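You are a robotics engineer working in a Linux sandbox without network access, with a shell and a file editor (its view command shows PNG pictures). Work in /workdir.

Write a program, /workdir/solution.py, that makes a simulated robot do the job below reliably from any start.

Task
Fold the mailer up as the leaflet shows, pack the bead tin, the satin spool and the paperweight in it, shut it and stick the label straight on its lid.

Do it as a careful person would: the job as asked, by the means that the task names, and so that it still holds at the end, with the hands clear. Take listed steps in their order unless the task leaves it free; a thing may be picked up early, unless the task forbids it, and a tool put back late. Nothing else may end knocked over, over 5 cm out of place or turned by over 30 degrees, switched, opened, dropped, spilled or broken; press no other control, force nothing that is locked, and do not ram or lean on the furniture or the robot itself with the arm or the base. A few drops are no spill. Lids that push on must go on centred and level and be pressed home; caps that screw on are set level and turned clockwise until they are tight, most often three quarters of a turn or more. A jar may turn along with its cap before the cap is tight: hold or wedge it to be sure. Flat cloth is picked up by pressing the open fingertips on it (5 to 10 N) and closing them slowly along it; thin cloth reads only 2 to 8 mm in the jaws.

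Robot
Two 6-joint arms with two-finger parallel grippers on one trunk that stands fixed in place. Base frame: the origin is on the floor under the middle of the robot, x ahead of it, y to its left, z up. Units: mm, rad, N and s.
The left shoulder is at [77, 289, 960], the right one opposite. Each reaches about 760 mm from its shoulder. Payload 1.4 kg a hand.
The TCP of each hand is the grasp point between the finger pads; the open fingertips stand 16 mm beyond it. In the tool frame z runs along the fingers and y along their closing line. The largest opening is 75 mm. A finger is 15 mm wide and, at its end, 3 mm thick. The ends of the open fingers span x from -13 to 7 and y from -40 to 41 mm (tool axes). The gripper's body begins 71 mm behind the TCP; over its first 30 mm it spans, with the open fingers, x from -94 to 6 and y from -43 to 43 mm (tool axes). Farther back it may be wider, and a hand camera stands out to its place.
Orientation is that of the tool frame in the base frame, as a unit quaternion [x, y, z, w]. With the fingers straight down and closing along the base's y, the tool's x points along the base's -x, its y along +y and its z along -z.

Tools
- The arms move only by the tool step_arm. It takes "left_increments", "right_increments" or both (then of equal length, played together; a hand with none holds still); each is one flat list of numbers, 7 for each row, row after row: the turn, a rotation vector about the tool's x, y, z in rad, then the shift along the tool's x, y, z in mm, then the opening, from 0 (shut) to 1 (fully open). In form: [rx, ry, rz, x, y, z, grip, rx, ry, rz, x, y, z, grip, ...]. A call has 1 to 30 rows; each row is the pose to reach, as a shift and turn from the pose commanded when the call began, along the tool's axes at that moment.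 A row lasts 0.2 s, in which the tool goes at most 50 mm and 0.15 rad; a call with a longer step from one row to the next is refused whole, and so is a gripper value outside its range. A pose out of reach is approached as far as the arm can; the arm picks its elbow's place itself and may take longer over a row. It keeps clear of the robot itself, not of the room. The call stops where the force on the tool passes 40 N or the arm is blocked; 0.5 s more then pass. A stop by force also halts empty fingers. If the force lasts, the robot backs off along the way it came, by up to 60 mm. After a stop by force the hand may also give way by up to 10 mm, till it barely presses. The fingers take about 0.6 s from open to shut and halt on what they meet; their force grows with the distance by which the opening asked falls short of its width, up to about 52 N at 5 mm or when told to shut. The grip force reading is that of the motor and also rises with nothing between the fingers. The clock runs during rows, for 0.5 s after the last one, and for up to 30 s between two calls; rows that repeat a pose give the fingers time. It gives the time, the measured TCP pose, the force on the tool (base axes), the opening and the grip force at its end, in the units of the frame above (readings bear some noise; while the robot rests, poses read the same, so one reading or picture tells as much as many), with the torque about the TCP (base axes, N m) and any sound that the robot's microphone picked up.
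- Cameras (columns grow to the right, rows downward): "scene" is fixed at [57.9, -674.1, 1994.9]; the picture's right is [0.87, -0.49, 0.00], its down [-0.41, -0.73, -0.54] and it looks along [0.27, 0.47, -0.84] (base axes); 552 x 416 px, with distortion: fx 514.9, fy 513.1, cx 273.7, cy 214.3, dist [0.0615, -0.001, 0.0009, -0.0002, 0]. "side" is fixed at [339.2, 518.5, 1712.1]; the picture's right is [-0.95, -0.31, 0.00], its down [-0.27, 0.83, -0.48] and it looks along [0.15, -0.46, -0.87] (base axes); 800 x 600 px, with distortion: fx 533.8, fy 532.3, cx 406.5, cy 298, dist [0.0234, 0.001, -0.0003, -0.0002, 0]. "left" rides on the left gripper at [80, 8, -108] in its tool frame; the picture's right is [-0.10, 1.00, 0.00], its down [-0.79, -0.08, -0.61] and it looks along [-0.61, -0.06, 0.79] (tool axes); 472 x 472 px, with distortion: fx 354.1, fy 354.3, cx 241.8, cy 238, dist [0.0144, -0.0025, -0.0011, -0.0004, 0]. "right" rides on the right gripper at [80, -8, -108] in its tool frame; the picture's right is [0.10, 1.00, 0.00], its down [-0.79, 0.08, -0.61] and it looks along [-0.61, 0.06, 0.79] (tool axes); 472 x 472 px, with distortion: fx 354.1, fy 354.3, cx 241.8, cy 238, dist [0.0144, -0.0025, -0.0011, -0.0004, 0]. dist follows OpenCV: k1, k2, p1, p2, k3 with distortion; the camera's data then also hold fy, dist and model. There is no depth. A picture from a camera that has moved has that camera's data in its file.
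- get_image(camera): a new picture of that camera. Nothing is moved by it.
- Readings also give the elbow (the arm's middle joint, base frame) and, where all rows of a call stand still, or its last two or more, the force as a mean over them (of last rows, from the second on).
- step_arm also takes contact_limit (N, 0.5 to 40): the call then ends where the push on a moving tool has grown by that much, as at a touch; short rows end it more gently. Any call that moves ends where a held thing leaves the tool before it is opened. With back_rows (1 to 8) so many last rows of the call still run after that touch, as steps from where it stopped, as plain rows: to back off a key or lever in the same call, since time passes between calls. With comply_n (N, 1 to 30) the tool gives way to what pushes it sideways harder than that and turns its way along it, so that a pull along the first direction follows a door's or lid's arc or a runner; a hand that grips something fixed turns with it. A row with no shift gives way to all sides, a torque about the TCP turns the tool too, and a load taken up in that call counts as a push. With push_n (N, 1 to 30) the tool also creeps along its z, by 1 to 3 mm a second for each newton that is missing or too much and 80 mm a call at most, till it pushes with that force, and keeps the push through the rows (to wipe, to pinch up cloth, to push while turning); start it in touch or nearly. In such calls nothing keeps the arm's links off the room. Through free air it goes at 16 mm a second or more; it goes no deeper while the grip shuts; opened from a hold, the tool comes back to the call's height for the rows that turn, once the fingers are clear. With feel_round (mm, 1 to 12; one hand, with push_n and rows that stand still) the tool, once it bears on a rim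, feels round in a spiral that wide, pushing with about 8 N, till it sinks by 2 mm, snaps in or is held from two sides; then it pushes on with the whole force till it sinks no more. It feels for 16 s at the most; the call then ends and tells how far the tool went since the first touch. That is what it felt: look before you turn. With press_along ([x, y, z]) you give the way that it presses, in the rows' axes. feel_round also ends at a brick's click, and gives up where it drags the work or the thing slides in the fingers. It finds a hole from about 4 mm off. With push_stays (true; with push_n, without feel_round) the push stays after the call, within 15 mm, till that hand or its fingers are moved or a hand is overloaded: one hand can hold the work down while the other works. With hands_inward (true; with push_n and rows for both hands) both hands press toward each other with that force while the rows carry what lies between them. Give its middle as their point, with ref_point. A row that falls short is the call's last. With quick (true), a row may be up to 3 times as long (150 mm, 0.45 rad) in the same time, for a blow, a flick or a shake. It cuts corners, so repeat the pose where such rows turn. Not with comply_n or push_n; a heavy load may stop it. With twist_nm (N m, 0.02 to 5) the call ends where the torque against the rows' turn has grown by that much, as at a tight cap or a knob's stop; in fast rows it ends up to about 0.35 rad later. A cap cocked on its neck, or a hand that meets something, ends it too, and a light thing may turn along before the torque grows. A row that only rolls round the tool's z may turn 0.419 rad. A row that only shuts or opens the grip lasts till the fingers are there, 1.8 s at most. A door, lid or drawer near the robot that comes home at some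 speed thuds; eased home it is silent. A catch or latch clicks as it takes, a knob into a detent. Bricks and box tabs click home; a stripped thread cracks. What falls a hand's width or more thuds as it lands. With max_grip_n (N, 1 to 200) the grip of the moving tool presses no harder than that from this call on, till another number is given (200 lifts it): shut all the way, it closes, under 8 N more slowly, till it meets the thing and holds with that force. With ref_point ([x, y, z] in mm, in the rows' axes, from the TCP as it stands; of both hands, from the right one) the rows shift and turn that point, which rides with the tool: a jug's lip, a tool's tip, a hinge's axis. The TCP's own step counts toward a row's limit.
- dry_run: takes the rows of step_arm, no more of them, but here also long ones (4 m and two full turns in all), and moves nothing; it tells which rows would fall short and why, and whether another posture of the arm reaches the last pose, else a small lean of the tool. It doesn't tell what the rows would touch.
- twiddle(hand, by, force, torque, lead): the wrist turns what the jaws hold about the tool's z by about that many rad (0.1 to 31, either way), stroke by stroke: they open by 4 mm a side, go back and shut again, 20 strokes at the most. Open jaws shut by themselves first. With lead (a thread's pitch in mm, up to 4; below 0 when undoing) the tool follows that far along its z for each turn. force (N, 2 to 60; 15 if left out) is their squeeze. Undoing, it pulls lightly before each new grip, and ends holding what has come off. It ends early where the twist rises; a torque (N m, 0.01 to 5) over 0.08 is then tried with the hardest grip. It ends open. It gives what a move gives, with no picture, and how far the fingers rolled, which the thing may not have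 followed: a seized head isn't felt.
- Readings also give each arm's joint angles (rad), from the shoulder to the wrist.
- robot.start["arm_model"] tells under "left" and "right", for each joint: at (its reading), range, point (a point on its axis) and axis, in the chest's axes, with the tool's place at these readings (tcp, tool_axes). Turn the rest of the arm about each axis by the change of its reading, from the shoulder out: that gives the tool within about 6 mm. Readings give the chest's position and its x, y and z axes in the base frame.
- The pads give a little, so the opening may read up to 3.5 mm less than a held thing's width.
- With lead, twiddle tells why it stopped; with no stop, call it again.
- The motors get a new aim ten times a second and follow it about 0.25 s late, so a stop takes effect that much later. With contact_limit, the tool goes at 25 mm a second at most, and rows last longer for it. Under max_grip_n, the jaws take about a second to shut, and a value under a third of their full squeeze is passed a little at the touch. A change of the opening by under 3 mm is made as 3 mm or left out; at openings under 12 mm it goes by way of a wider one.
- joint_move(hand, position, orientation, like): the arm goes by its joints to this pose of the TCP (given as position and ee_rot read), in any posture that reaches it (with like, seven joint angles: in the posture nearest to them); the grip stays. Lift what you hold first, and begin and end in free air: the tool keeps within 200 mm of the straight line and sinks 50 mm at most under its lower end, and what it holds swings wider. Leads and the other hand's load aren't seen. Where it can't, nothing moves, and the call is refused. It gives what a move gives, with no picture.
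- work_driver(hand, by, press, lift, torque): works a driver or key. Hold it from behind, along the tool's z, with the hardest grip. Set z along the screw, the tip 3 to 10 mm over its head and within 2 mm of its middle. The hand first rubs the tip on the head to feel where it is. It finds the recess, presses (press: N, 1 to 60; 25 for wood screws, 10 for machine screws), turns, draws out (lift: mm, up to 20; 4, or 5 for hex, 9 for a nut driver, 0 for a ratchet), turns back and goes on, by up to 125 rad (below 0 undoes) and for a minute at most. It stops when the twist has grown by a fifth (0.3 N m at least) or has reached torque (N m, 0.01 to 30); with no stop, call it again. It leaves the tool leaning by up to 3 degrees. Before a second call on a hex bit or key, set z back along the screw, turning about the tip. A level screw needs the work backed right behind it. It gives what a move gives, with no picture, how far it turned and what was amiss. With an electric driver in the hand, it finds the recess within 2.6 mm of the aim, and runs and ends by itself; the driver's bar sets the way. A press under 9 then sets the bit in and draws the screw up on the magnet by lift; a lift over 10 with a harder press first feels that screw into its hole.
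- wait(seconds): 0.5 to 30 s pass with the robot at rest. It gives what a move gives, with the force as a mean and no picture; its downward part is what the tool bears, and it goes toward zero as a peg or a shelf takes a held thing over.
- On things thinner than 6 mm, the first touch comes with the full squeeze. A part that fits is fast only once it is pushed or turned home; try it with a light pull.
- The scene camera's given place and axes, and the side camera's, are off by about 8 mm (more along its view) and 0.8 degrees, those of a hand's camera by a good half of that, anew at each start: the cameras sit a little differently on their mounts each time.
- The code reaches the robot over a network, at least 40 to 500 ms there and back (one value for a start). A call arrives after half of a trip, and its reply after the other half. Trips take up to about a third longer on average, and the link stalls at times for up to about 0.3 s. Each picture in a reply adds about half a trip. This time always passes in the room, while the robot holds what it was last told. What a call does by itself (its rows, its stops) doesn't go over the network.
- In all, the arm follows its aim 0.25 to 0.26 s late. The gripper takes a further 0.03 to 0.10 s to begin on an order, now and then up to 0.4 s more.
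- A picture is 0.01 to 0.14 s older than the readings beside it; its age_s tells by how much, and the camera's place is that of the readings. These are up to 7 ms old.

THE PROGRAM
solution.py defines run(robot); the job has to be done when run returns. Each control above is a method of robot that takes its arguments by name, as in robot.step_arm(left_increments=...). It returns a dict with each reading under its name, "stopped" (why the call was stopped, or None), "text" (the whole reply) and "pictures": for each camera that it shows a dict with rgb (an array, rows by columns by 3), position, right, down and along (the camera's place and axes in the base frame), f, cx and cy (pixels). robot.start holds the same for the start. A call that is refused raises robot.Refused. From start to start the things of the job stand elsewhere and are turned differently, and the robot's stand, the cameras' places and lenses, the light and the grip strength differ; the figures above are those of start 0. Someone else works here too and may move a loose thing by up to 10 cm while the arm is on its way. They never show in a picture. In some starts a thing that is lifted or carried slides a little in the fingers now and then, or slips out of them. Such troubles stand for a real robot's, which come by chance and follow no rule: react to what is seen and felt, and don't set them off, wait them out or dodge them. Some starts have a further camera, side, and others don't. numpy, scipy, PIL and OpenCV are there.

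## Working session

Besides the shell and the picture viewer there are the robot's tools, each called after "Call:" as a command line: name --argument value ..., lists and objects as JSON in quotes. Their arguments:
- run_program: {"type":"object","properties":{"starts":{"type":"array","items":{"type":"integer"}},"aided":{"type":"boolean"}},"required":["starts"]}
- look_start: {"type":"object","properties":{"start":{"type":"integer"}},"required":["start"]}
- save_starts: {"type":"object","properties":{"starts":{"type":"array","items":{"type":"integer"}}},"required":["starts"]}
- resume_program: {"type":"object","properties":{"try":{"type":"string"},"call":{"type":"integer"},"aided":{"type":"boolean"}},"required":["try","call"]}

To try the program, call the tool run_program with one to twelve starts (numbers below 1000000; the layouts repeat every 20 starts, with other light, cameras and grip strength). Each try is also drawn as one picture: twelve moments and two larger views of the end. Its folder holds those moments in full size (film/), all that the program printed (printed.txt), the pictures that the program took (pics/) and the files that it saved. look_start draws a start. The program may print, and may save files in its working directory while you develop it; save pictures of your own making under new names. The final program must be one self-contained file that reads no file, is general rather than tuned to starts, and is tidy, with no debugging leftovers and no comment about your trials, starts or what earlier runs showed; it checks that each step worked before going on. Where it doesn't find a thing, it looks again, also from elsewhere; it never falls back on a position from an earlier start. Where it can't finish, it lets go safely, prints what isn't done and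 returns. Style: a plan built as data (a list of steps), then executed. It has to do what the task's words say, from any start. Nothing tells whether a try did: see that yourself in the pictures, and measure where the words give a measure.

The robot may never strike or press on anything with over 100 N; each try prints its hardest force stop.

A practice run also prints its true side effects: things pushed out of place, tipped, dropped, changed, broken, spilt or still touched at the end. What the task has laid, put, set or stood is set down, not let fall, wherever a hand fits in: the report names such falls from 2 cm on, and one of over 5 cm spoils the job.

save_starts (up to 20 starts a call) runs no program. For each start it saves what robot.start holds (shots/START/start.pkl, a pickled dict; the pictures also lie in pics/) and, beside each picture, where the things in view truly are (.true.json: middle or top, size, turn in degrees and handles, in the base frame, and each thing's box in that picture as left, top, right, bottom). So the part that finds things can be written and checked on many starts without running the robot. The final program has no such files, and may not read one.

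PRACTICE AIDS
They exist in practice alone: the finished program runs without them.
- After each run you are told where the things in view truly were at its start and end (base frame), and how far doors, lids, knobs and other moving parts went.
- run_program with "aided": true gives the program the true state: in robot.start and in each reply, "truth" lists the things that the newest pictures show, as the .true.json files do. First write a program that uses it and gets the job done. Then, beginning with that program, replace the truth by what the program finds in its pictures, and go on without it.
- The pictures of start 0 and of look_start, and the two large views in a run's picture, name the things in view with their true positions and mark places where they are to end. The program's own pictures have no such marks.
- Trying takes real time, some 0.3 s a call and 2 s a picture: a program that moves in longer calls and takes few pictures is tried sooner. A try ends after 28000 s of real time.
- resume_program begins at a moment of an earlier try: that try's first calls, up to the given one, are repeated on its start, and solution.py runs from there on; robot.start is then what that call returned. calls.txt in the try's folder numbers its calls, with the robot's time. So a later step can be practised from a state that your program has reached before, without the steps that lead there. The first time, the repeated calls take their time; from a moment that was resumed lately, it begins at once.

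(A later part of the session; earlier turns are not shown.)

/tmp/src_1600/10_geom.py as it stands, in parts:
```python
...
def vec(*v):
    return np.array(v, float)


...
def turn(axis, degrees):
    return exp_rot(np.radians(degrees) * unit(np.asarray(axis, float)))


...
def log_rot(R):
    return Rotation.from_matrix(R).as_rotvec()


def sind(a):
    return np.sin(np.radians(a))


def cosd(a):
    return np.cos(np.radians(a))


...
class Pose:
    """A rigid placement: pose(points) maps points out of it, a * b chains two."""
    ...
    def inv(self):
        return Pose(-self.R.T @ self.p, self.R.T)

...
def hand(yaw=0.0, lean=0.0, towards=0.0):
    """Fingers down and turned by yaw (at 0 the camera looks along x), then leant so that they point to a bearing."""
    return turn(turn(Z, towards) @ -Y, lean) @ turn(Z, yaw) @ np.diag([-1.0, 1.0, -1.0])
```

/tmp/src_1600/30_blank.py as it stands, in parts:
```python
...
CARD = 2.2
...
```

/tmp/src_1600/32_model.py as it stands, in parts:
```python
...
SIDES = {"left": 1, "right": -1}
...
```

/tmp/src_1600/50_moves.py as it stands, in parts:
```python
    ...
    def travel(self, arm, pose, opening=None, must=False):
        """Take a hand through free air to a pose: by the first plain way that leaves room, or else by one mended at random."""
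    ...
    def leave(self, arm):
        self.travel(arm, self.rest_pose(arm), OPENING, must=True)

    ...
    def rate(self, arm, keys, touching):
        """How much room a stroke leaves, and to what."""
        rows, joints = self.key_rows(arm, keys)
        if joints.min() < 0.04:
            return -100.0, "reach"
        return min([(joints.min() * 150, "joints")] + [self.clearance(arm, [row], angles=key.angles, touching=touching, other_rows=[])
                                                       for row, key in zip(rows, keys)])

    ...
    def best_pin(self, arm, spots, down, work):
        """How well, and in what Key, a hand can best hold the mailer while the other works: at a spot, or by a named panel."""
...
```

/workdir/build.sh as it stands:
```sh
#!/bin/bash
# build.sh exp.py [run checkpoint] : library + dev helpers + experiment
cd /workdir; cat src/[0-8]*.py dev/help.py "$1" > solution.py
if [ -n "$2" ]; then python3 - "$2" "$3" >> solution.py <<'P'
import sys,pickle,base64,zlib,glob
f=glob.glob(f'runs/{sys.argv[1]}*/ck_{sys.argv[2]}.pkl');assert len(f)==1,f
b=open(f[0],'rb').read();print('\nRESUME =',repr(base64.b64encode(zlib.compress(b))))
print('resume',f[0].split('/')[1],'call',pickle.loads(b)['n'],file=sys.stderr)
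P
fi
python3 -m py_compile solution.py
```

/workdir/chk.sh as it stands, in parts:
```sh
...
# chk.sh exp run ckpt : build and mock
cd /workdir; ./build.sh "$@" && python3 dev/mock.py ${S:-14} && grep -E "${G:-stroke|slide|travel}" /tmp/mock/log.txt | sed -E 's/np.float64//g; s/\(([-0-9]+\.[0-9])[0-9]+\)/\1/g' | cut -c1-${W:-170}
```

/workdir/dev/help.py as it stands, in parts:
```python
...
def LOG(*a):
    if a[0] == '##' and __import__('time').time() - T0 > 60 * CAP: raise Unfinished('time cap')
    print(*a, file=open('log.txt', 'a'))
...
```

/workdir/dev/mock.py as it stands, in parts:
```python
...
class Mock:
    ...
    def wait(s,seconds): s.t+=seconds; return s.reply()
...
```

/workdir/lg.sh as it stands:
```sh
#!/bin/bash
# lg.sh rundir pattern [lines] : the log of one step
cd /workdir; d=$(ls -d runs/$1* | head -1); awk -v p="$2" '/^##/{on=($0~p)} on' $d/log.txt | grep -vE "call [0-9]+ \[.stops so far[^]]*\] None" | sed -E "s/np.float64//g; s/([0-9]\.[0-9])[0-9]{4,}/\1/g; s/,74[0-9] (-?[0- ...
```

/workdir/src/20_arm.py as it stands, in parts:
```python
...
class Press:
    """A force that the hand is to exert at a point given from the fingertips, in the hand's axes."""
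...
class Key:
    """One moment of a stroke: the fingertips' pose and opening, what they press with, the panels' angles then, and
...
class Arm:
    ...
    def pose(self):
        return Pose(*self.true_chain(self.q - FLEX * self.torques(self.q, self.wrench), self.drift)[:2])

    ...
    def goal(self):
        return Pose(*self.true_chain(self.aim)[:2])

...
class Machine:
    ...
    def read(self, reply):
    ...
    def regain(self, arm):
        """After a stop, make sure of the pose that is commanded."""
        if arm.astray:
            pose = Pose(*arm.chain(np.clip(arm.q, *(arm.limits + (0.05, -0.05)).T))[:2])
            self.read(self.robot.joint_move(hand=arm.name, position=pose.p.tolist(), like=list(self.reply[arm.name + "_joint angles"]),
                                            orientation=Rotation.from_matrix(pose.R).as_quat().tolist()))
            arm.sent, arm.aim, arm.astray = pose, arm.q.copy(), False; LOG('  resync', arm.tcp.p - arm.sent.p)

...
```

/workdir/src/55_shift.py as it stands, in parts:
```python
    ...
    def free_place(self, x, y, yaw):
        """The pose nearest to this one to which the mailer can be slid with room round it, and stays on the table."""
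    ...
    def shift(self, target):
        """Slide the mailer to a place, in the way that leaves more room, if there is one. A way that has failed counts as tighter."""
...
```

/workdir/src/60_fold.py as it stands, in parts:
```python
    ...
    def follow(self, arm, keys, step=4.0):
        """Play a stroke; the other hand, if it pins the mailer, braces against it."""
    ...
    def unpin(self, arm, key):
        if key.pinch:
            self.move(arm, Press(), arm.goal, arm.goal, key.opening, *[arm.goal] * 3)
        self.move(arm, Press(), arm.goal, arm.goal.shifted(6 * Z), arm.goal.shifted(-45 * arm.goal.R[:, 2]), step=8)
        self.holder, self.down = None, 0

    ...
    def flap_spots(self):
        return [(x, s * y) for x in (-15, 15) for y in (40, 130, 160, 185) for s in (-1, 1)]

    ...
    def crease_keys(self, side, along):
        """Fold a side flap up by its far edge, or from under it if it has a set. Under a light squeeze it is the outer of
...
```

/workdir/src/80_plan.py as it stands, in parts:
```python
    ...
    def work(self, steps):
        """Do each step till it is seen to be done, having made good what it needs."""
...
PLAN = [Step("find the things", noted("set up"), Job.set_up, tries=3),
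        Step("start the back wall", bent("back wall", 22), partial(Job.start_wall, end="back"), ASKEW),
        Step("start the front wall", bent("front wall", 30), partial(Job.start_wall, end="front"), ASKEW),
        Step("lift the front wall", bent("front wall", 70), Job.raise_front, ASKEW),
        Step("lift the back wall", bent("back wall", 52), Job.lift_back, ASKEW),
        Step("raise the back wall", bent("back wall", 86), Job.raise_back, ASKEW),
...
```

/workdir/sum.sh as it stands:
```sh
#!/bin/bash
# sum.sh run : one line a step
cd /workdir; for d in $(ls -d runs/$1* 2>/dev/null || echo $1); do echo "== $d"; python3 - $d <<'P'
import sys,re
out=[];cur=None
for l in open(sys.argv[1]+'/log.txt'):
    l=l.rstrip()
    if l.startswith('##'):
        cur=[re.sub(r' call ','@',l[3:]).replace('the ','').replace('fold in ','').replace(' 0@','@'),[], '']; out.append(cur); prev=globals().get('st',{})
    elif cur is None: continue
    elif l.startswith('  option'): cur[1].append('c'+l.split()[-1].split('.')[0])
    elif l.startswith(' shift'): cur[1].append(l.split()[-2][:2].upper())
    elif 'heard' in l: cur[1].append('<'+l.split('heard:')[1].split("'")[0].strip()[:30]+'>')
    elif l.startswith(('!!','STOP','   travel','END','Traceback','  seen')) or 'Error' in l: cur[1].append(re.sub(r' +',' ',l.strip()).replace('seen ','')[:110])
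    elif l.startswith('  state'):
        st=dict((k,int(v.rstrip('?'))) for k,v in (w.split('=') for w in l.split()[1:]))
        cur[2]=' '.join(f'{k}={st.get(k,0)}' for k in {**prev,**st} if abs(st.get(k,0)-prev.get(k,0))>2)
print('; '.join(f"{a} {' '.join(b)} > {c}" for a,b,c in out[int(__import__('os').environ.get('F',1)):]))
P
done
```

```bash
cd /workdir && for s in 72 74 81 82; do echo == $s; X='^ (look|lag|slide|pin|stroke|option|state)| pin ' W=170 ./lg.sh 102_start$s 'crease the right side [01]' 16; done; for s in 73 75 76 78 80; do echo == $s;  X='^ (look|lag|slide|pin|stroke|option)| pin ' W=170 ./lg.sh 102_start$s 'crease the' 22; done
```

```text
== 72
## crease the right side 0 call 423
428 caught r at[0.4 -202.3 31.4] err[0.4 2.2 3.9] felt[0.3 6.2 -2. ] op24.4 | M413,113 -6 Row=3.3 Rwt=9.7 Riw=9.4
429 [84] r at[1.3 -147.3 73.6] err[1.3 -0.2 0.3] felt[-0.2 1.8 -1.6] op23.8 | M413,113 -6 Row=0.7 Rwt=-0.6 bw=81.2
430 off | M413,113 -6 Riw=-0.6
 off aim left [-9.5 3.1 -2.2 3.6 -4.2 -15.1]
## crease the right side 1 call 438
443 caught r at[8.5 -202.4 30.5] err[-3.5 1.7 1.4] felt[0.7 5.9 -1. ] op24.4 | M413,113 -6 Row=3.7 Rwt=8.9 Riw=8.6
444 [84] r at[12.3 -148.4 73.8] err[0.3 -2.2 -0.3] felt[-0.1 2.1 -1.5] op23.8 | M413,113 -6 Row=0.4 Rwt=-0.4 Riw=-0.2 bw=80.1
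445 off | M413,113 -6 
== 74
## crease the right side 0 call 417
422 caught r at[9.1 -175.1 41.8] err[9.1 28.9 12.2] felt[-0. 1.3 -0.4] op24.1 | M380,93 -16 
425 caught r at[8.4 -168.5 43.5] err[8.4 35.5 13.9] felt[0.2 -0.3 -0.1] op24.1 | M380,93 -16 
428 caught r at[7.6 -168.4 43.7] err[7.6 35.5 14.1] felt[0.4 -0.3 -0.2] op24.1 | M380,93 -16 
431 caught r at[7.6 -166.1 43.8] err[7.6 37.9 14.2] felt[0.3 -1.4 1.4] op24.1 | M381,93 -16 
434 caught r at[7.1 -169.5 42.8] err[7.1 34.5 13.2] felt[0.4 -0.4 0.5] op24.1 | M381,93 -16 
!! crease the right side the card's edge keeps slipping off the finger
## crease the right side 1 call 447
452 caught r at[8.2 -167.2 44.8] err[8.2 36.7 14.8] felt[0.4 -0.4 -0.1] op24.1 | M380,93 -16 
455 caught r at[6.4 -169.1 43. ] err[6.4 34.8 13. ] felt[0.5 -0.4 0.4] op24.1 | M380,93 -16 
458 caught r at[6.8 -169.6 44.1] err[6.8 34.3 14.1] felt[0.5 0.2 -0.8] op24.1 | M380,93 -16 
461 caught r at[7.2 -168.3 44.6] err[7.2 35.6 14.6] felt[0.4 -0.3 -0.1] op24.1 | M380,93 -16 
464 caught r at[7. -167.4 45.4] err[7. 36.5 15.4] felt[0.6 -0.2 -0.4] op24.1 | M381,93 -16 
!! crease the right side the card's edge keeps slipping off the finger
== 81
## crease the right side 0 call 460
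465 caught r at[1.3 -169.4 41.5] err[1.3 34.6 11.9] felt[0.1 -0.1 -0.8] op23.7 | M441,137 -3 
468 caught r at[1. -169.5 40.2] err[1. 34.5 10.7] felt[0.2 -0.1 -0.8] op23.7 | M441,137 -3 
471 caught r at[-1.7 -169.8 41. ] err[-1.7 34.2 11.4] felt[0.4 -0.4 0.2] op23.7 | M441,137 -3 
474 caught r at[-0. -170.1 41.1] err[-0. 33.9 11.5] felt[0.5 0.2 -1. ] op23.7 | M441,137 -3 
477 caught r at[1. -168.6 40.8] err[1. 35.4 11.3] felt[0. -0.5 -0.3] op23.7 | M441,137 -3 
!! crease the right side the card's edge keeps slipping off the finger
 off aim right [-5.7 0.5 -17.1 11.7 -1.9 -4.4]
## crease the right side 1 call 490
495 caught r at[-0.7 -169.9 41.5] err[-0.7 34.1 12. ] felt[0.4 -0. -0.7] op23.8 | M441,137 -3 
498 caught r at[-0.4 -169.5 41.1] err[-0.4 34.5 11.6] felt[0.4 -0.2 -0.4] op23.8 | M441,137 -3 
501 caught r at[-0.1 -167.2 39.9] err[-0.1 36.8 10.4] felt[0.4 -0.7 0.3] op23.8 | M441,137 -3 
504 caught r at[-1.1 -168.8 40.8] err[-1.1 35.2 11.3] felt[0.4 -0.4 0.2] op23.8 | M440,137 -3 
507 caught r at[0.5 -169.8 42.9] err[0.5 34.2 13.4] felt[0.3 0.1 -1.1] op23.8 | M440,137 -3 
!! crease the right side the card's edge keeps slipping off the finger
== 82
## crease the right side 0 call 437
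442 caught r at[-0.9 -203.3 28. ] err[-0.9 1.3 1.2] felt[0.2 5.8 -0.5] op24.6 | M407,141 5 Row=3.7 Rwt=8.1 Riw=7.7
443 [84] r at[-1.8 -148.5 70.7] err[-1.8 -1. -2.3] felt[0. 1.7 -0.8] op24.0 | M407,141 5 bw=81.5 Row=0.4 Rwt=-0.4 Riw=-0.4
444 off | M407,141 5 
 off aim left [-12.7 0.7 0.9 1.4 -1.7 -16.1]
## crease the right side 1 call 452
457 caught r at[-3.1 -168.2 38. ] err[-3.1 36. 9.3] felt[0.3 -0.8 0.7] op24.0 | M408,141 5 
460 caught r at[-1.2 -202.7 29.6] err[-1.2 1.5 0.9] felt[0.3 5.7 -0.6] op24.3 | M408,141 5 Row=3.0 Rwt=9.8 Riw=9.5
461 [84] r at[-0.6 -148.9 70.7] err[-0.6 -2.5 -3.2] felt[-0.3 1.7 -0.6] op23.7 | M408,141 5 bw=80.2 Row=0.5 Rwt=-0.5 Riw=-0.5
462 off | M408,141 5 
== 73
## crease the right side 0 call 455
460 caught r at[0.2 -203.6 30.5] err[0.2 0.5 1.4] felt[0.2 6. -1. ] op24.2 | M359,124 3 Row=3.2 Rwt=9.0 Riw=8.9
461 [84] r at[0.4 -148.8 72.3] err[0.4 -2.7 -1.8] felt[0. 2. -1.5] op23.5 | M359,124 3 Row=0.2 Rwt=-0.2 bw=85.8 Riw=-0.1
462 off | M359,124 3 
 off aim left [-12. -0.9 1. 2.4 -6.1 -15. ]
 state fw=82 bw=85 Lfe=90 Lbe=84 Rfe=89 Rbe=85
## crease the right side 1 call 470
475 caught r at[-1.6 -203.6 30.2] err[-1.6 0.5 1.3] felt[0.4 6.1 -1.4] op24.6 | M359,124 3 Row=3.6 Rwt=8.7 Riw=8.4
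476 [84] r at[0.4 -149. 72.3] err[0.4 -2.7 -1.7] felt[0. 2.1 -1.6] op23.8 | M359,124 3 Row=-0.0 Rwt=16.1 Riw=-1.5
477 off | M359,124 3 
 state fw=81 bw=85 Lfe=90 Lbe=84 Rfe=89 Rbe=85 Rwt=8 Riw=8
## crease the right side 2 call 485
 best_key 0.0 left [-57.2 -0. 42. ] [0. 1. 0. 1. -0. 0.1 0.1 0. -1. ]
 shift [397. 150.] -10 slide 0
 state fw=81 bw=85 Lfe=90 Lbe=84 Rfe=89 Rbe=85 Rwt=6 Riw=6
513 [84] r at[-12.5 -152.3 64.6] err[-0.5 -6. -4. ] felt[-0.2 2.3 0.4] op24.2 | M377,156 -10 Row=13.1 Rwt=50.9 Riw=11.3
514 [84] r at[-12.3 -147.3 67.6] err[-0.7 -5.2 -3.8] felt[-0. 2.2 0.3] op24.2 | M377,156 -10 Rwt=56.5
515 off | M377,156 -10 Row=0.6 Rwt=26.2 Riw=1.3
 state fw=81 bw=85 Lfe=90 Lbe=84 Rfe=89 Rbe=85 Rwt=14 Riw=14
## crease the left side 0 call 621
 best_key 0.0 left [-56.2 -0. 42. ] [0. 1. 0. 1. -0. 0.1 0.1 0. -1. ]
 shift [380. 60.] -20 drag 0
== 75
## crease the right side 0 call 476
481 caught r at[-0.5 -203.4 28.5] err[-0.5 0.7 -0.2] felt[0.1 5.9 -0.8] op24.5 | M402,-4 -1 Riw=7.2 Rwt=7.6 Row=4.6
482 [84] r at[-0.6 -150.5 72.4] err[-0.6 -4.1 -1.6] felt[0.1 3. -1.9] op24.0 | M402,-4 -1 Riw=13.4 Rwt=60.1 Row=7.5
483 off | M402,-4 -1 Riw=2.0 Rwt=28.5
 state fw=82 bw=82 Lfe=90 Lbe=83 Rfe=93 Rbe=85 Rwt=37 Riw=-3
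## crease the left side 0 call 586
 best_key 0.0 left [-55.4 -0. 42.1] [0. 1. 0. 1. -0. 0. 0. 0. -1.]
 shift [380. -50.] -24 drag 0
591 pinched l at[-55.7 1.6 40.6] err[-0.3 1.2 -1.3] felt[-0.1 -0.2 0.5] op2.5 | M416,4 -10 
592 dragged l at[-60.1 -35.8 41.1] err[-0.6 1.3 -0.8] felt[0.2 -0.1 0.2] op2.6 | M401,-45 -24 
 state fw=88 bw=88 Lfe=89 Lbe=84 Rfe=90 Rbe=90 Row=90 Rwt=90 Riw=90
605 caught l at[-14.1 206.4 25.9] err[-2.1 2.1 -2.6] felt[0.2 -6.5 -0.1] op24.4 | M401,-45 -24 Low=2.9 Lwt=7.5 Liw=7.2
606 [84] l at[-14.5 147.2 66.6] err[-2.5 0.6 -7.1] felt[0. -1.1 -0.6] op23.6 | M401,-45 -24 Low=0.8 Lwt=0.0 Liw=0.1
607 off | M401,-45 -24 Llidwg=1.0
 state fw=89 bw=88 Lfe=89 Lbe=84 Rfe=90 Rbe=90 Row=90 Rwt=90 Riw=90
## crease the left side 1 call 615
620 caught l at[-1.5 203.3 27.2] err[-1.5 -0.7 -2.4] felt[0.4 -5.8 -0.6] op24.3 | M401,-45 -24 Low=4.6 Lwt=7.1 Liw=6.7
621 [84] l at[-0.6 150.4 67.8] err[-0.6 4.6 -6.6] felt[-0.2 -2.6 -0.1] op23.9 | M401,-45 -24 Low=11.4 Lwt=53.6 Liw=13.1
622 off | M401,-45 -24 Lwt=24.7 Liw=1.6
 state fw=89 bw=88 Lfe=89 Lbe=84 Lwt=13 Liw=13 Rfe=90 Rbe=90 Row=90 Rwt=90 Riw=90
== 76
## crease the right side 0 call 415
420 caught r at[10.6 -203.3 29.9] err[-1.4 0.9 1.3] felt[0.6 5.8 -0.8] op24.3 | M379,7 -21 Rwt=8.0 Riw=7.7 Row=4.2
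421 [84] r at[13.1 -148.2 74.3] err[1.1 -1.8 0.4] felt[-0.3 2.2 -1.7] op23.7 | M379,7 -21 Rwt=-0.5 Riw=-0.5 bw=81.2 Row=0.7
422 off | M379,7 -21 
 state fw=81 bw=81 Lfe=86 Lbe=86 Rfe=86 Rbe=84
## crease the right side 1 call 431
436 caught r at[18.3 -173.2 40.4] err[6.3 30.7 10.6] felt[0.3 -0.9 1.4] op23.7 | M379,6 -21 
439 caught r at[12.8 -186.9 37.1] err[0.8 17.1 7.4] felt[0.6 2.7 -1. ] op23.7 | M380,6 -21 
440 [84] r at[13.9 -147.3 75.3] err[1.9 -1.6 0.9] felt[-0.3 2.2 -2. ] op23.4 | M380,6 -21 
441 off | M380,6 -21 
 state fw=81 bw=80 Lfe=87 Lbe=86 Rfe=86 Rbe=84
## crease the right side 2 call 449
 best_key 0.0 left [-57.7 -0. 41.9] [0. 1. 0. 1. -0. 0.1 0.1 0. -1. ]
 shift [417. 20.] -10 slide 0
 state fw=80 bw=80 Lfe=87 Lbe=86 Rfe=86 Rbe=84
475 caught r at[10.5 -203.1 29.7] err[-1.5 1.1 1.2] felt[0.4 5.8 -0.8] op24.0 | M411,19 -11 Rwt=8.6 Riw=8.3 Row=3.6
476 [84] r at[11.2 -147.9 72.8] err[-0.8 -1.4 -1.1] felt[-0.1 1.7 -0.9] op23.4 | M411,19 -11 Rwt=-0.2 Riw=-0.1 Row=0.4
477 off | M411,19 -11 
 state fw=80 bw=80 Lfe=87 Lbe=86 Rfe=86 Rbe=84
## crease the right side 3 call 485
490 caught r at[10.1 -202.8 30.7] err[-1.9 1.2 1.1] felt[0.5 5.6 -0.8] op24.6 | M411,19 -11 Rwt=8.7 Riw=8.4 Row=4.0
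491 [84] r at[12.3 -148.3 73.6] err[0.3 -2.5 -0.8] felt[-0.3 1.9 -1. ] op23.7 | M411,19 -11 Rwt=-0.6 Riw=-0.6 bw=79.8 Row=0.8
== 78
## crease the right side 0 call 399
404 caught r at[-1.4 -203.4 30.1] err[-1.4 0.7 1.2] felt[0.4 6.1 -1.5] op24.8 | M375,20 2 Row=4.3 Rwt=8.0 Riw=7.7
405 [84] r at[0.4 -148.2 73.4] err[0.4 -1.9 -0.6] felt[0.2 2.1 -2.4] op24.1 | M375,20 2 Row=0.0 Rwt=15.2 bw=82.5 Riw=-0.6
406 off | M375,20 2 
 state fw=79 bw=81 Lfe=89 Lbe=85 Rfe=91 Rbe=84 Rwt=8 Riw=8
## crease the right side 1 call 415
421 [84] r at[-0.4 -148.7 68.8] err[-0.4 -3.5 -0.7] felt[0.3 3.3 -2. ] op24.5 | M375,20 2 Row=11.2 Rwt=57.6 Riw=12.9
422 [84] r at[-0.4 -144.4 68.8] err[-0.7 -1.6 -1.3] felt[0.2 2.4 -1. ] op24.5 | M375,20 2 Rwt=63.1
423 off | M375,20 2 Row=0.8 Rwt=29.8 Riw=2.2
 state fw=79 bw=81 Lfe=89 Lbe=85 Rfe=91 Rbe=84 Rwt=37 Riw=3
## crease the left side 0 call 532
 best_key 0.0 left [-56.2 -0. 42. ] [0. 1. 0. 1. -0. 0.1 0.1 0. -1. ]
 shift [395. 0.] -20 drag 0
536 pinched l at[-55.3 -0.3 41.3] err[-0.5 0.8 0. ] felt[-0.2 -0. 0.6] op2.6 | M399,54 -11 
537 dragged l at[-47.8 -47.2 41.1] err[-1.8 4.2 -0.2] felt[0.1 -0.4 1.1] op2.6 | M395,-2 -21 
 state fw=88 bw=87 Lfe=88 Lbe=85 Rfe=90 Rbe=90 Row=90 Rwt=90 Riw=90
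551 caught l at[-14.1 206.5 26.7] err[-2.1 2.3 -1.8] felt[0.1 -6.5 0.4] op24.4 | M395,-2 -21 Low=3.0 Lwt=7.6 Liw=7.3
552 [84] l at[-15.9 146.1 68.6] err[-3.9 -0.4 -5.2] felt[-0.1 -0.8 -0.2] op23.6 | M395,-2 -21 Low=0.8 Lwt=-0.3 Liw=-0.2
553 off | M395,-2 -21 
 state fw=87 bw=88 Lfe=88 Lbe=85 Rfe=90 Rbe=90 Row=90 Rwt=90 Riw=90
## crease the left side 1 call 561
566 caught l at[-12.7 203.5 26.8] err[-0.7 -0.7 -1.8] felt[-0.3 -5.7 1.2] op24.6 | M395,-2 -21 Low=4.5 Lwt=6.8 Liw=6.4
== 80
## crease the right side 0 call 440
445 caught r at[0.7 -202.9 28.7] err[0.7 1.4 0.8] felt[0. 5.7 -0.7] op24.8 | M384,64 2 Row=3.9 Rwt=8.1 Riw=7.7
446 [84] r at[0. -148.2 71.2] err[0. -1.3 -2.3] felt[-0.2 1.6 -0.7] op24.2 | M384,64 2 Row=0.0 Rwt=14.4 Riw=-0.7
447 off | M384,64 2 
 state fw=80 bw=81 Lfe=87 Lbe=86 Rfe=89 Rbe=85 Rwt=6 Riw=6
## crease the right side 1 call 455
461 [84] r at[-1.7 -147.7 67.1] err[-1.7 -3.9 -3.7] felt[0.1 2.4 0.2] op24.2 | M384,64 2 Row=11.1 Rwt=58.3 Riw=12.4
462 off | M384,64 2 Row=0.4 Rwt=26.7 Riw=1.9
 state fw=80 bw=81 Lfe=86 Lbe=86 Rfe=89 Rbe=86 Rwt=34
## crease the left side 0 call 587
 best_key 0.0 left [-55.7 -0. 42.1] [0. 1. 0. 1. -0. 0. 0. 0. -1.]
 shift [395. 0.] -20 drag 0
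592 pinched l at[-55.8 0.9 41.7] err[0.8 0.3 -0. ] felt[-0.1 -0. 0.3] op2.6 | M405,85 21 
593 dragged l at[-77. -36.5 41.4] err[1.7 0.1 -0.3] felt[-0.1 -0.1 -0.3] op2.6 | M399,5 -19 
 state fw=87 bw=88 Lfe=88 Lbe=86 Rfe=90 Rbe=90 Row=90 Rwt=90 Riw=90
606 caught l at[-1.2 204.1 26.5] err[-1.2 -0.2 -1.9] felt[0.2 -5.9 -0.4] op25.0 | M399,5 -19 Low=3.8 Lwt=6.9 Liw=6.6
607 [84] l at[-2.3 148.1 68.4] err[-2.3 1.5 -5.3] felt[0. -1.6 -0.6] op24.2 | M399,5 -19 Low=0.3 Lwt=20.9 Liw=-1.5
608 off | M399,5 -19 
 state fw=87 bw=88 Lfe=88 Lbe=86 Lwt=9 Liw=9 Rfe=90 Rbe=90 Row=90 Rwt=90 Riw=90
## crease the left side 1 call 616
622 [84] l at[-0.8 141.9 67.2] err[-0.8 -1.9 -3.5] felt[-0.1 -1.3 -0.1] op24.2 | M400,5 -19 Low=10.2 Lwt=68.8 Liw=11.2
623 off | M400,5 -19 Lwt=32.1 Liw=1.2
```

```bash
cd /workdir && for s in 72 73 74 75 76 77 78 79 80 81 82 83; do echo "== $s $(grep -E '^right [0-9]' runs/102_start$s/log.txt | cut -c1-150)"; awk '/^##/{n=$0} /caught/ && n~/start the/{print}' runs/102_start$s/log.txt | sed -E 's/\[ +/[/g; s/ +/ /g; s/M[0-9]+,.* t[0-9.]+//' | cut -c1-120; done; for s in 77; do F=22 ./sum.sh 102_start$s | cut -c1-1500; done;  F=24 ./sum.sh 102_start79 | cut -c1-1800; F=1 ./sum.sh 102_start83 | cut -c1-2500
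```

```text
== 72 right 10 0.49 [-0.1  0.6 -0.3  0.4 -0.6 -0.5  0.8 -0.1  1.5 -1.4 -0.1  1.3  0.2 -0.6  0.1 -0.3 -0.8  0.4  0.3 -0.8 -0.4 -0.9]
109 caught r at[75.4 -118.8 23.3] err[0.8 1.2 2.7] felt[-0.1 6.6 -1.9] op24.9 |  Rbe=25.2
134 caught l at[-74.9 121.3 17.4] err[-0.4 1.4 -3.2] felt[-0.1 -6.6 0.6] op24.6 |  Lfe=15.7
== 73 right 10 0.46 [-0.2  0.1 -0.3 -0.2  0.   0.2  0.2 -0.2  1.6 -0.1 -0.2 -0.1  0.1  0.3  0.4  0.7 -0.3  0.2  0.4 -0.6 -1.2 -1.1]
136 caught r at[74.6 -120.5 22. ] err[0.5 -0.5 1. ] felt[-0. 6.7 -1.3] op24.5 |  Rbe=23.1
184 caught l at[-75.2 120.5 19.5] err[-1.1 0.6 -1.5] felt[-0. -6.5 0. ] op24.3 |  Lfe=19.8
== 74 right 10 0.46 [ 0.   0.6 -0.6  0.9  0.4 -0.4  0.  -0.4  0.1 -0.4  0.4 -0.1  0.8 -0.1  0.5  0.8  0.   0.3  0.1 -1.5 -1.  -0.3]
87 caught r at[72.7 -120.4 20.2] err[-1.8 -0.5 -0.4] felt[0.3 6.5 -0.9] op24.5 |  Rbe=21.3
134 caught l at[-77.9 120.1 17.4] err[-3.2 0.2 -3. ] felt[0.2 -6.5 0.7] op24.5 |  Lfe=16.7
== 75 right 10 0.42 [ 0.2  0.  -0.3  0.5  0.3 -0.4 -2.   0.6 -0.7  1.   0.4 -2.3  0.2  0.3 -0.1 -0.5 -0.1  0.1  0.6 -0.2  0.6 -0.6]
108 caught r at[75.4 -119.7 22.5] err[1.2 0.3 1.6] felt[-0. 6.8 -1.7] op24.3 |  Rbe=23.5
155 caught l at[-77.8 117.2 18.3] err[-3.4 -2.7 -2.5] felt[0.3 -5.5 -0.1] op24.4 |  Lfe=17.7
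== 76 right 10 0.51 [-0.  -0.  -0.2 -0.1 -0.1 -0.4 -0.3  1.6  1.   0.1  0.9  0.9  0.3 -0.1  0.2  0.4  0.1  0.3  0.9  0.5 -0.  -0.2]
110 caught l at[73.7 119.9 21.1] err[-1. -0. 0.6] felt[0.2 -6.6 -1.5] op24.3 |  Lbe=21.6
156 caught r at[-77.5 -115.7 18.4] err[-3. 4.2 -2.1] felt[0.1 5.1 0.9] op24.6 |  Rfe=17.7
== 77 right 10 0.42 [ 0.2  0.5 -0.1  0.5  0.1  0.2 -1.2  0.9 -2.1  0.7 -0.6 -0.4  0.4 -0.3  0.8  0.5 -0.5  0.4  0.1 -0.4 -0.6 -0.2]
131 caught r at[76.3 -119.4 22.4] err[1.6 0.6 2. ] felt[-0.3 6.7 -2. ] op24.4 |  Rbe=23.8
178 caught r at[-76.7 -116.9 21.2] err[-2.2 3.1 0.6] felt[0.5 5.7 -1.2] op24.1 |  Rfe=21.3
== 78 right 10 0.38 [ 0.1  0.5 -0.3  0.3 -0.3  0.4  1.  -0.9 -1.  -1.7 -0.3  0.5  0.5 -0.6  0.4  0.5  0.   0.5  0.4 -0.5 -0.4 -0.4]
106 caught r at[75.7 -120.6 21.6] err[1.4 -0.6 0.8] felt[-0.3 6.8 -1.9] op24.4 |  Rbe=21.9
134 caught l at[-75.4 121.2 19.1] err[-1.3 1.2 -2. ] felt[0. -6.7 -0. ] op24.1 |  Lfe=18.2
== 79 right 10 0.51 [-0.3  0.8 -0.2  0.4 -0.2  0.4  0.9 -0.6 -1.3 -1.4  0.2  2.2  0.9 -0.7 -0.7 -0.6  0.   0.5  0.3 -0.8 -0.8  0.1]
154 caught l at[72.5 120.8 16.6] err[-2.1 0.8 -4. ] felt[-0.1 -6.4 1.2] op24.8 |  Lbe=17.1
201 caught l at[-73.7 121.3 17.1] err[0.8 1.4 -3.6] felt[-0.6 -6.2 1.7] op24.8 |  Lfe=16.8
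== 80 right 10 0.49 [-0.2  0.5 -0.3  0.8  0.5  0.5  1.  -0.6 -0.7 -0.6 -0.3 -0.1  0.7  0.  -0.   0.4  0.1  0.4  0.1 -0.8 -0.4 -0.5]
111 caught r at[74.3 -95. 29.8] err[-0.1 25. 9. ] felt[0.6 1.7 0.5] op23.5 |  Rbe=2.3
114 caught r at[74.1 -119.7 23.3] err[-0.3 0.3 2.5] felt[0.2 6.7 -2. ] op24.2 |  Rbe=27.0
142 caught l at[-77.2 119.4 19.1] err[-3.3 -0.6 -2.2] felt[0.3 -6.3 0.1] op24.3 |  Lfe=18.4
== 81 right 10 0.52 [-0.5  0.7 -0.2  1.  -0.3  0.3 -1.5 -1.   0.5 -1.4 -0.1  1.8  0.9 -0.5 -0.5  0.1  0.   0.4  0.1 -0.2  0.7 -0.9]
110 caught r at[77.8 -81.6 38.2] err[3.3 38.3 17.6] felt[0.5 0.3 -0.6] op24.3 |  
113 caught r at[76.4 -120.4 22.7] err[1.8 -0.5 2.2] felt[-0.3 6.8 -1.9] op24.6 |  Rbe=25.6
160 caught r at[-76.2 -113.4 20.1] err[-1.8 6.5 -0.6] felt[0.3 4.7 0.1] op24.0 |  Rfe=21.5
== 82 right 10 0.42 [-0.2  0.3 -0.   0.4 -0.2  0.4  1.8 -0.1 -2.3 -2.2 -0.9  1.9  0.7 -0.3 -0.4 -0.1  0.4  0.4  0.5 -0.8 -0.8 -0.7]
106 caught r at[72.8 -96.5 31.1] err[-1.7 23.4 10.5] felt[0.3 3. -1.4] op24.3 |  Rbe=8.3
177 caught l at[-75.1 122. 16.9] err[-0.5 2.1 -3.6] felt[-0.2 -6.9 1.4] op24.3 |  Lfe=15.4
== 83 right 10 0.45 [-0.5  0.8 -0.2  0.3 -0.7  0.2  1.3  0.9 -0.9 -0.5 -0.8  0.5  0.3 -1.  -0.3  0.5  0.3  0.5  0.1 -0.7 -1.2 -0.7]
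112 caught r at[74.7 -119.3 21.9] err[0.2 0.6 1.3] felt[-0.1 6.1 -1. ] op24.3 |  Rbe=23.6
137 caught l at[-75.6 121.3 18.4] err[-1.3 1.4 -2.4] felt[-0. -6.6 0.3] op25.0 |  Lfe=17.2
== runs/102_start77
crease left side 1@685 c7 > tuck=0 Lwt=5 Liw=5; crease left side 2@700 c3 > Lwt=14 Liw=13; roll left side@715 c12 c92 c1 DR <click, click> > Lbe=90 Lwt=90 Liw=90 Low=90; seat left tabs@766 c1 > ; pack paperweight@779 c9 DR > ; pack satin spool@820 c11 !! pack the satin spool the arm stopped short: out of reach > ; pack satin spool 1@843 c11 !! pack the satin spool the arm stopped short: out of reach > ; pack satin spool 2@866 c9 DR !! pack the satin spool the arm stopped short: out of reach > ; pack satin spool 3@902 c9 !! pack the satin spool the arm stopped short: out of reach > ; pack satin spool 4@925 c31 c9 !! pack the satin spool the arm stopped short: out of reach STOP could not pack the satin spool > 
== runs/102_start79
seat right tabs@764 c1 > ; crease left side@778 c16 c6 DR > Lwt=8 Liw=8; crease left side 1@807 c3 > Lwt=14 Liw=13; roll left side@822 c0 <click, click> > Lfe=90 Lbe=90 Lwt=90 Liw=90 Low=90; seat left tabs@860 c1 > ; pack paperweight@873 c13 DR > ; pack satin spool@914 c17 > ; pack bead tin@940 c7 > ; fold tuck flap@967 c11 DR > bw=92 lid=5 tuck=75; fold left wing@1010 c15 > bw=89 lid=9 tuck=62 Llidwg=94; fold right wing@1037 c7 travel left 3 tuck 5 > lid=12 Rlidwg=95; swing lid down@1062 c0 DR !! swing the lid down the card does not give way > lid=23 tuck=76; swing lid down 1@1105 c0 DR Llidwg!94 > lid=52 tuck=61 Llidwg=77; fold left wing 1@1128 c66 c73 c59 DR !! fold the left wing the hands have no room for it Llidwg!94 > ; fold left wing 2@1133 c65 c59 c67 DR !! fold the left wing the hands have no room for it Llidwg!94 > ; fold left wing 3@1138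 c65 c58 c73 DR !! fold the left wing the hands have no room for it Llidwg!94 > ; fold left wing 4@1143 c59 c66 c74 DR !! fold the left wing the hands have no room for it Llidwg!94 STOP could not fold the left wing > 
== runs/102_start83
start back wall@86 c7 SL > bw=33 Rbe=15; start front wall@132 c6 > fw=50; lift front wall@162 c2 > fw=81 Lfe=-4 Rfe=-12; lift back wall@183 c2 box!-7,-1,-0 tilt30 > Lfe=0; lift back wall 1@204 c2 DR box!-8,-0,-0 tilt30 > bw=65 Lfe=-4; raise back wall@238 c1 > fw=71 bw=93 Rbe=-26 Lbe=-27; raise front wall@263 c1 !! raise the front wall the arm stopped short: stopped in row 9 (left hand): the force on the tool passed its  > ; raise front wall 1@277 c1 !! raise the front wall the arm stopped short: stopped in row 9 (left hand): the force on the tool passed its  > ; raise front wall 2@291 c1 SL > fw=89 bw=90 Rfe=-16; start right back ear@332 c17 c4 SL > bw=86 Rbe=-20; start right back ear 1@374 c39 c6 SL DR > fw=83; start right back ear 2@429 c6 DR > ; start right back ear 3@463 c6 DR > ; start right back ear 4@496 c61 c8 DR STOP could not start the right back ear > Liw=3
```

```bash
cd /workdir && cat src/32_model.py | sed -n 1,136p; grep -n "def hand" -A6 src/10_geom.py
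```

```text
def panel_table():
    """Each panel, parents first: (parent, the middle of its crease, the bearing it lies out along, its outline)."""
    def both(*half):
        return [*half, *[(x, -y) for x, y in half[::-1]]]

    panels = {"floor": (None, (0, 0), 0, both((-HALF_X, HALF_Y), (HALF_X, HALF_Y))),
              "front wall": ("floor", (-HALF_X, 0), 180, both((-117.4, 86), (-HALF_X, 86))),
              "back wall": ("floor", (HALF_X, 0), 0, both((HALF_X, 86), (117, 86))),
              "lid": ("back wall", (117, 0), 0, both((117, 77.5), (221.5, 77.5))),
              "tuck": ("lid", (221.5, 0), 0, both((221.5, 72.7), (265, 72.5), (278.5, 58)))}
    ear = [(56.5, EAR_Y), (115, EAR_Y), (114, 108.6), (99.1, 135.1), (57, 135.1)]
    wing = [(118, WING_Y), (122.2, 92), (129.4, 103), (138.7, 113), (162.8, 131), (196.1, 131), (215.5, WING_Y)]
    for side, s in (("left", 1), ("right", -1)):
        for name, parent, (x, y), outline in (
                ("front ear", "front wall", (-85.5, EAR_Y), [(-x, y) for x, y in ear]),
                ("back ear", "back wall", (85.5, EAR_Y), ear),
                ("outer wall", "floor", (0, HALF_Y), [(-55.8, HALF_Y), (-55.8, 151.3), (55.8, 151.3), (55.8, HALF_Y)]),
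                ("wall top", side + " outer wall", (0, 151.3), [(-53, 151.3), (-52, 158), (52, 158), (53, 151.3)]),
                ("inner wall", side + " wall top", (0, 158), [(-51.6, 158), (-48.6, 219.4), (48.6, 219.4), (51.6, 158)]),
                ("lid wing", "lid", (170, WING_Y), wing)):
            panels[f"{side} {name}"] = (parent, (x, s * y), s * 90, [(x, s * y) for x, y in outline])
    return panels


PANELS = panel_table()
HINGES = list(PANELS)[1:]
CORNERS = {name: np.c_[outline, np.full(len(outline), CARD / 2)] for name, (*_, outline) in PANELS.items()}
# Each crease's frame in the flat blank: x runs out along the panel, y along the crease.
CREASES = {name: flat(*middle, bearing, CARD / 2) for name, (_, middle, bearing, _) in PANELS.items()}
SIDES = {"left": 1, "right": -1}
LID_PANELS = ["lid", "tuck", "front wall", "left lid wing", "right lid wing"]
COVER = [(117, 76), (265, 73), (278.5, 58), (278.5, -58), (265, -73), (117, -76)]     # the lid with its flap unfolded


def strength(name):
    """The moment at which a crease yields, in N mm."""
    outline = CREASES[name].inv()(CORNERS[name])
    return 1.3 * np.ptp(outline[outline[:, 0] < 3, 1])


def rest_after(peak):
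    """Card springs back: where a crease rests after it has been folded this far."""
    return 0.575 * (peak - 10)


def peak_for(rest):
    return 10 + rest / 0.575


def panel_poses(box, angles):
    """For each panel, the pose that takes the flat blank's points to where that panel has them. The floor's own angle is
    that by which the lid's weight has tipped it."""
    poses = {"floor": box * hinge(HALF_X * X, Y, angles["floor"])}
    for name in HINGES:
        poses[name] = poses[PANELS[name][0]] * hinge(CREASES[name].p, -CREASES[name].R[:, 1], angles[name])
    return poses


# ---------------------------------------------------------------- keeping clear

class Slab:
    """A convex outline with a thickness, as something to keep clear of."""

    def __init__(self, pose, outline, low, high):
        corners = np.array(outline, float)
        normals = unit((np.roll(corners, -1, axis=0) - corners) @ np.array([[0, -1.0], [1, 0]]))
        self.normals = normals * np.sign(((corners - corners.mean(axis=0)) * normals).sum(axis=1))[:, None]
        self.pose, self.offsets, self.low, self.high = pose, (corners * self.normals).sum(axis=1), low, high

    def distance(self, points):
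        p = self.pose.R.T @ points.reshape(-1, 3).T - (self.pose.p @ self.pose.R)[:, None]
        across, up = (self.normals @ p[:2] - self.offsets[:, None]).max(axis=0), np.maximum(self.low - p[2], p[2] - self.high)
        return (np.sqrt(np.maximum(across, 0) ** 2 + np.maximum(up, 0) ** 2) + np.minimum(np.maximum(across, up), 0)).reshape(points.shape[:-1])


def block(pose, half_x, half_y, height):
    return Slab(pose, [(half_x, half_y), (half_x, -half_y), (-half_x, -half_y), (-half_x, half_y)], -50, height)


PLINTH = block(flat(-22, 0, 0), 200, 430, 128)      # the robot's own stand
TRUNK = block(flat(-60, 0, 0), 200, 400, 330)


HANDS = np.array([hand(yaw, lean, towards * 360 / count) for yaw in np.arange(-135, 136, 22.5)
                  for lean, count in ((0, 1), (17, 8), (34, 12), (50, 16), (66, 16)) for towards in range(count)])


STOOP = turn(Y, -18)                # leans a hand so that its body is over its fingertips


@cache
def hand_balls(side):
    """Balls that fill a shut hand, from its fingertips: x, y, z, radius, and the share of the opening they move by."""
    balls = [(x, s * r, z, r, s / 2) for z, r, n in ((-13, 3.3, 3), (-23, 4.7, 3), (-35, 6.5, 3), (-49, 9, 3), (-63, 12, 3))
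             for x in np.linspace(0.75 * z - 6 + r, 6 - r, n) for s in (-1, 1)]
    balls += [(x, s * 32, -85, 11, s / 8) for x in (-83, -55, -28, -1) for s in (-1, 0, 1)]
    balls += [(-44, 0, z, 30, 0) for z in (-120, -150)] + [(88, side * 8, -131, 21, 0), (55, side * 5, -118, 14, 0), (20, 0, -110, 16, 0)]
    return np.array(balls)


FINGER_BALLS = 30                                   # how many of them belong to the fingers
COARSE = np.r_[0, 1, 4, 5, 12, 13, 16, 17, 24:62]   # those that matter to the other arm


def arm_balls(arm, rows, sent=False):
    """Centres (row, ball, 3) and radii of the balls that fill a hand and its arm: as they are, or as commanded."""
    q = np.array([row[0] for row in rows])
    tip, R, joints, axes = arm.true_chain(q)
    if sent:
        tip, R, joints, axes = arm.chain(q + arm.give(q, np.array([row[2] for row in rows])))
        tip = tip + R @ TIP
    balls, openings = hand_balls(arm.side), OPENING * np.array([row[1] for row in rows])
    local = balls[:, :3] + openings[:, None, None] * balls[:, 4:] * Y
    wrist = tip - R @ vec(44, 0, 182)
    links = [tip - R @ vec(0, 0, 5 if arm.load else 100), wrist, joints[:, 4], joints[:, 4] + 0.8 * (joints[:, 4] - wrist), (wrist + joints[:, 3]) / 2]
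    links += [joints[:, a] + t * (joints[:, a - 1] - joints[:, a]) for a in (3, 2) for t in (0, 0.2, 0.4, 0.6, 0.8)]
    centres = np.concatenate([tip[:, None] + local @ R.swapaxes(1, 2), np.stack(links, axis=1)], axis=1)
    return centres, np.r_[balls[:, 3], arm.load, 32, 32, 42, 34, np.full(10, 40.0)]


def gap(mine, theirs):
    """For each row of one set of balls, the least gap to any row of another. Balls that add nothing are left out."""
    (centres, radii), (others, sizes) = [(c[:, COARSE], r[COARSE]) for c, r in (mine, theirs)]
    others = np.c_[others.reshape(-1, 3), np.tile(sizes, len(others))]
    others = others[np.unique((others / 9).round(), axis=0, return_index=True)[1]]
    gaps = (cdist(centres.reshape(-1, 3), others[:, :3]) - others[:, 3]).min(axis=1)
    return (gaps.reshape(centres.shape[:2]) - radii).min(axis=1)


def finger_edges(opening, side):
    """Points along the edges of one finger, from the middle between the fingertips, and the edges' directions."""
    s = np.r_[np.arange(0, 30, 0.75), np.arange(30, 68, 2)]
    edges = np.array([np.c_[x, side * (opening / 2 + y), -s] for x in (6 + 0 * s, -6 - 0.75 * s) for y in (0 * s, 2.7 + 0.28 * s)])
    return np.stack([edges, unit(np.gradient(edges, axis=1))]).reshape(2, -1, 3)
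105:def hand(yaw=0.0, lean=0.0, towards=0.0):
106-    """Fingers down and turned by yaw (at 0 the camera looks along x), then leant so that they point to a bearing."""
107-    return turn(turn(Z, towards) @ -Y, lean) @ turn(Z, yaw) @ np.diag([-1.0, 1.0, -1.0])
```

```bash
cd /workdir && export OMP_NUM_THREADS=1 OPENBLAS_NUM_THREADS=1 && cat > dev/e5.py <<'P'

def hold_test(j, side, lean, opening, careful, push, S, down=4):
    s, arm = SIDES[side], getattr(j, side)
    R = turn(Y, lean) @ hand(-90 * s)
    corner = vec(0, opening / 2 * np.sign(R[0, 1]), 0)
    crease = j.crease(side + ' wall top', 0)
    def key(a, out=0, up=0, S=0, down=0, L=0):
        radial = vec(cosd(a), 0, sind(a)); edge = np.interp(a, (0, 35), (68, 70.5)) * radial + vec(out, 0, up - CARD / 2 + 2.7 * abs(R[2, 1]))
        return Key(crease * Pose(edge - R @ corner, R), opening, Press(crease.R @ (L * np.cross(radial, Y) - S * radial - down * Z), corner), {side + ' wall top': a})
    def where():
        P = crease.inv() * arm.pose; c = P(corner); d = log_rot(P.R @ R.T)
        return f'x{c[0]:.1f} z{c[2]:.1f} dl{np.degrees(d[1]):.1f} dr{np.degrees(d[0]):.1f}'
    land = [key(0, 5, 30), key(0, 5, 5), key(0, 5), key(0, 5, 0, 0, down)]
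    up = [key(a, 0, 0, np.interp(a, (0, 21), (min(9, push), S)), 0, 2 * min(1, a / 14)) for a in (0, 7, 14, 21, 24)]
    room = j.rate(arm, land + up, [side + ' inner wall'])
    if room[0] < 2: LOG('TEST', lean, opening, 'no room', room); return
    j.travel(arm, land[0].pose, opening)
    extra = ''
    if careful:
        j.follow(arm, land[1:] + land[-1:]); extra += where()
        j.follow(arm, [key(0, 0, 0, f, down) for f in (*np.arange(1, push, 2), push)]); extra += ' > ' + where()
        j.follow(arm, up)
    else: j.follow(arm, land[1:] + [key(0, 0, 0, push, down)] * 2 + up)
    T = j.robot.truth; peak = T.get(f'mailer {side} wall top', {}).get('now')
    for n in range(4):
        e = arm.pose.p - arm.goal.p
        if np.linalg.norm(e) > 11: break
        j.read(j.robot.wait(seconds=1.5))
    else: n = 4
    LOG('TEST', lean, opening, 'c' * careful or '-', push, S, 'held', n, 'top', peak, extra)
    j.follow(arm, [key(10, 0, 0, 1), key(3), key(3, 8), key(3, 8, 30)], step=9)

def experiment(j):
    global JOB
    JOB = j; j.stage = 0; j.tries = Counter(j.tries)
    j.work([PLAN[0]])
    j.shift(j.free_place(400, 110, -6))
    side = 'right'; work = j.crease_keys(side, 0)
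    pin = j.best_pin(j.left, j.flap_spots(), 16, work)[1]; j.pin(j.left, pin, 16)
    for v in ((10, 24, 0, 11, 6), (10, 24, 1, 11, 6), (10, 24, 1, 7, 5.5), (14, 24, 1, 7, 5.5), (6, 55, 0, 11, 6), (6, 55, 1, 11, 6), (6, 55, 1, 7, 5.5), (9, 70, 1, 7, 5.5), (3.5, 70, 1, 7, 5.5), (6, 55, 1, 5, 4), (10, 24, 0, 11, 6)):
        try: hold_test(j, side, *v)
        except Failed as e: LOG('TEST fail', v, e); j.regain(j.right)
    j.unpin(j.left, pin); j.leave(j.right); j.leave(j.left)
    print('END')
P
./build.sh dev/e5.py && MD=/tmp/mock1 timeout 300 python3 dev/mock.py 14 2>&1 | tail -3; grep TEST /tmp/mock1/log.txt | cut -c1-160
```

```text
END
mock 14 t 237 cpu 6 ok
TEST 10 24 - 11 6 held 4 top None 
TEST 10 24 c 11 6 held 4 top None x73.0 z-0.6 dl0.0 dr0.0 > x68.0 z-0.6 dl0.0 dr0.0
TEST 10 24 c 7 5.5 held 4 top None x73.0 z-0.6 dl0.0 dr0.0 > x68.0 z-0.6 dl0.0 dr0.0
TEST 14 24 c 7 5.5 held 4 top None x73.0 z-0.4 dl0.0 dr0.0 > x68.0 z-0.4 dl0.0 dr0.0
TEST 6 55 - 11 6 held 4 top None 
TEST 6 55 c 11 6 held 4 top None x73.0 z-0.8 dl0.0 dr0.0 > x68.0 z-0.8 dl0.0 dr0.0
TEST 6 55 c 7 5.5 held 4 top None x73.0 z-0.8 dl0.0 dr0.0 > x68.0 z-0.8 dl0.0 dr0.0
TEST 9 70 c 7 5.5 held 4 top None x73.0 z-0.7 dl0.0 dr0.0 > x68.0 z-0.7 dl0.0 dr0.0
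TEST 3.5 70 c 7 5.5 held 4 top None x73.0 z-0.9 dl0.0 dr0.0 > x68.0 z-0.9 dl0.0 dr0.0
TEST 6 55 c 5 4 held 4 top None x73.0 z-0.8 dl0.0 dr0.0 > x68.0 z-0.8 dl0.0 dr0.0
TEST 10 24 - 11 6 held 4 top None 
```

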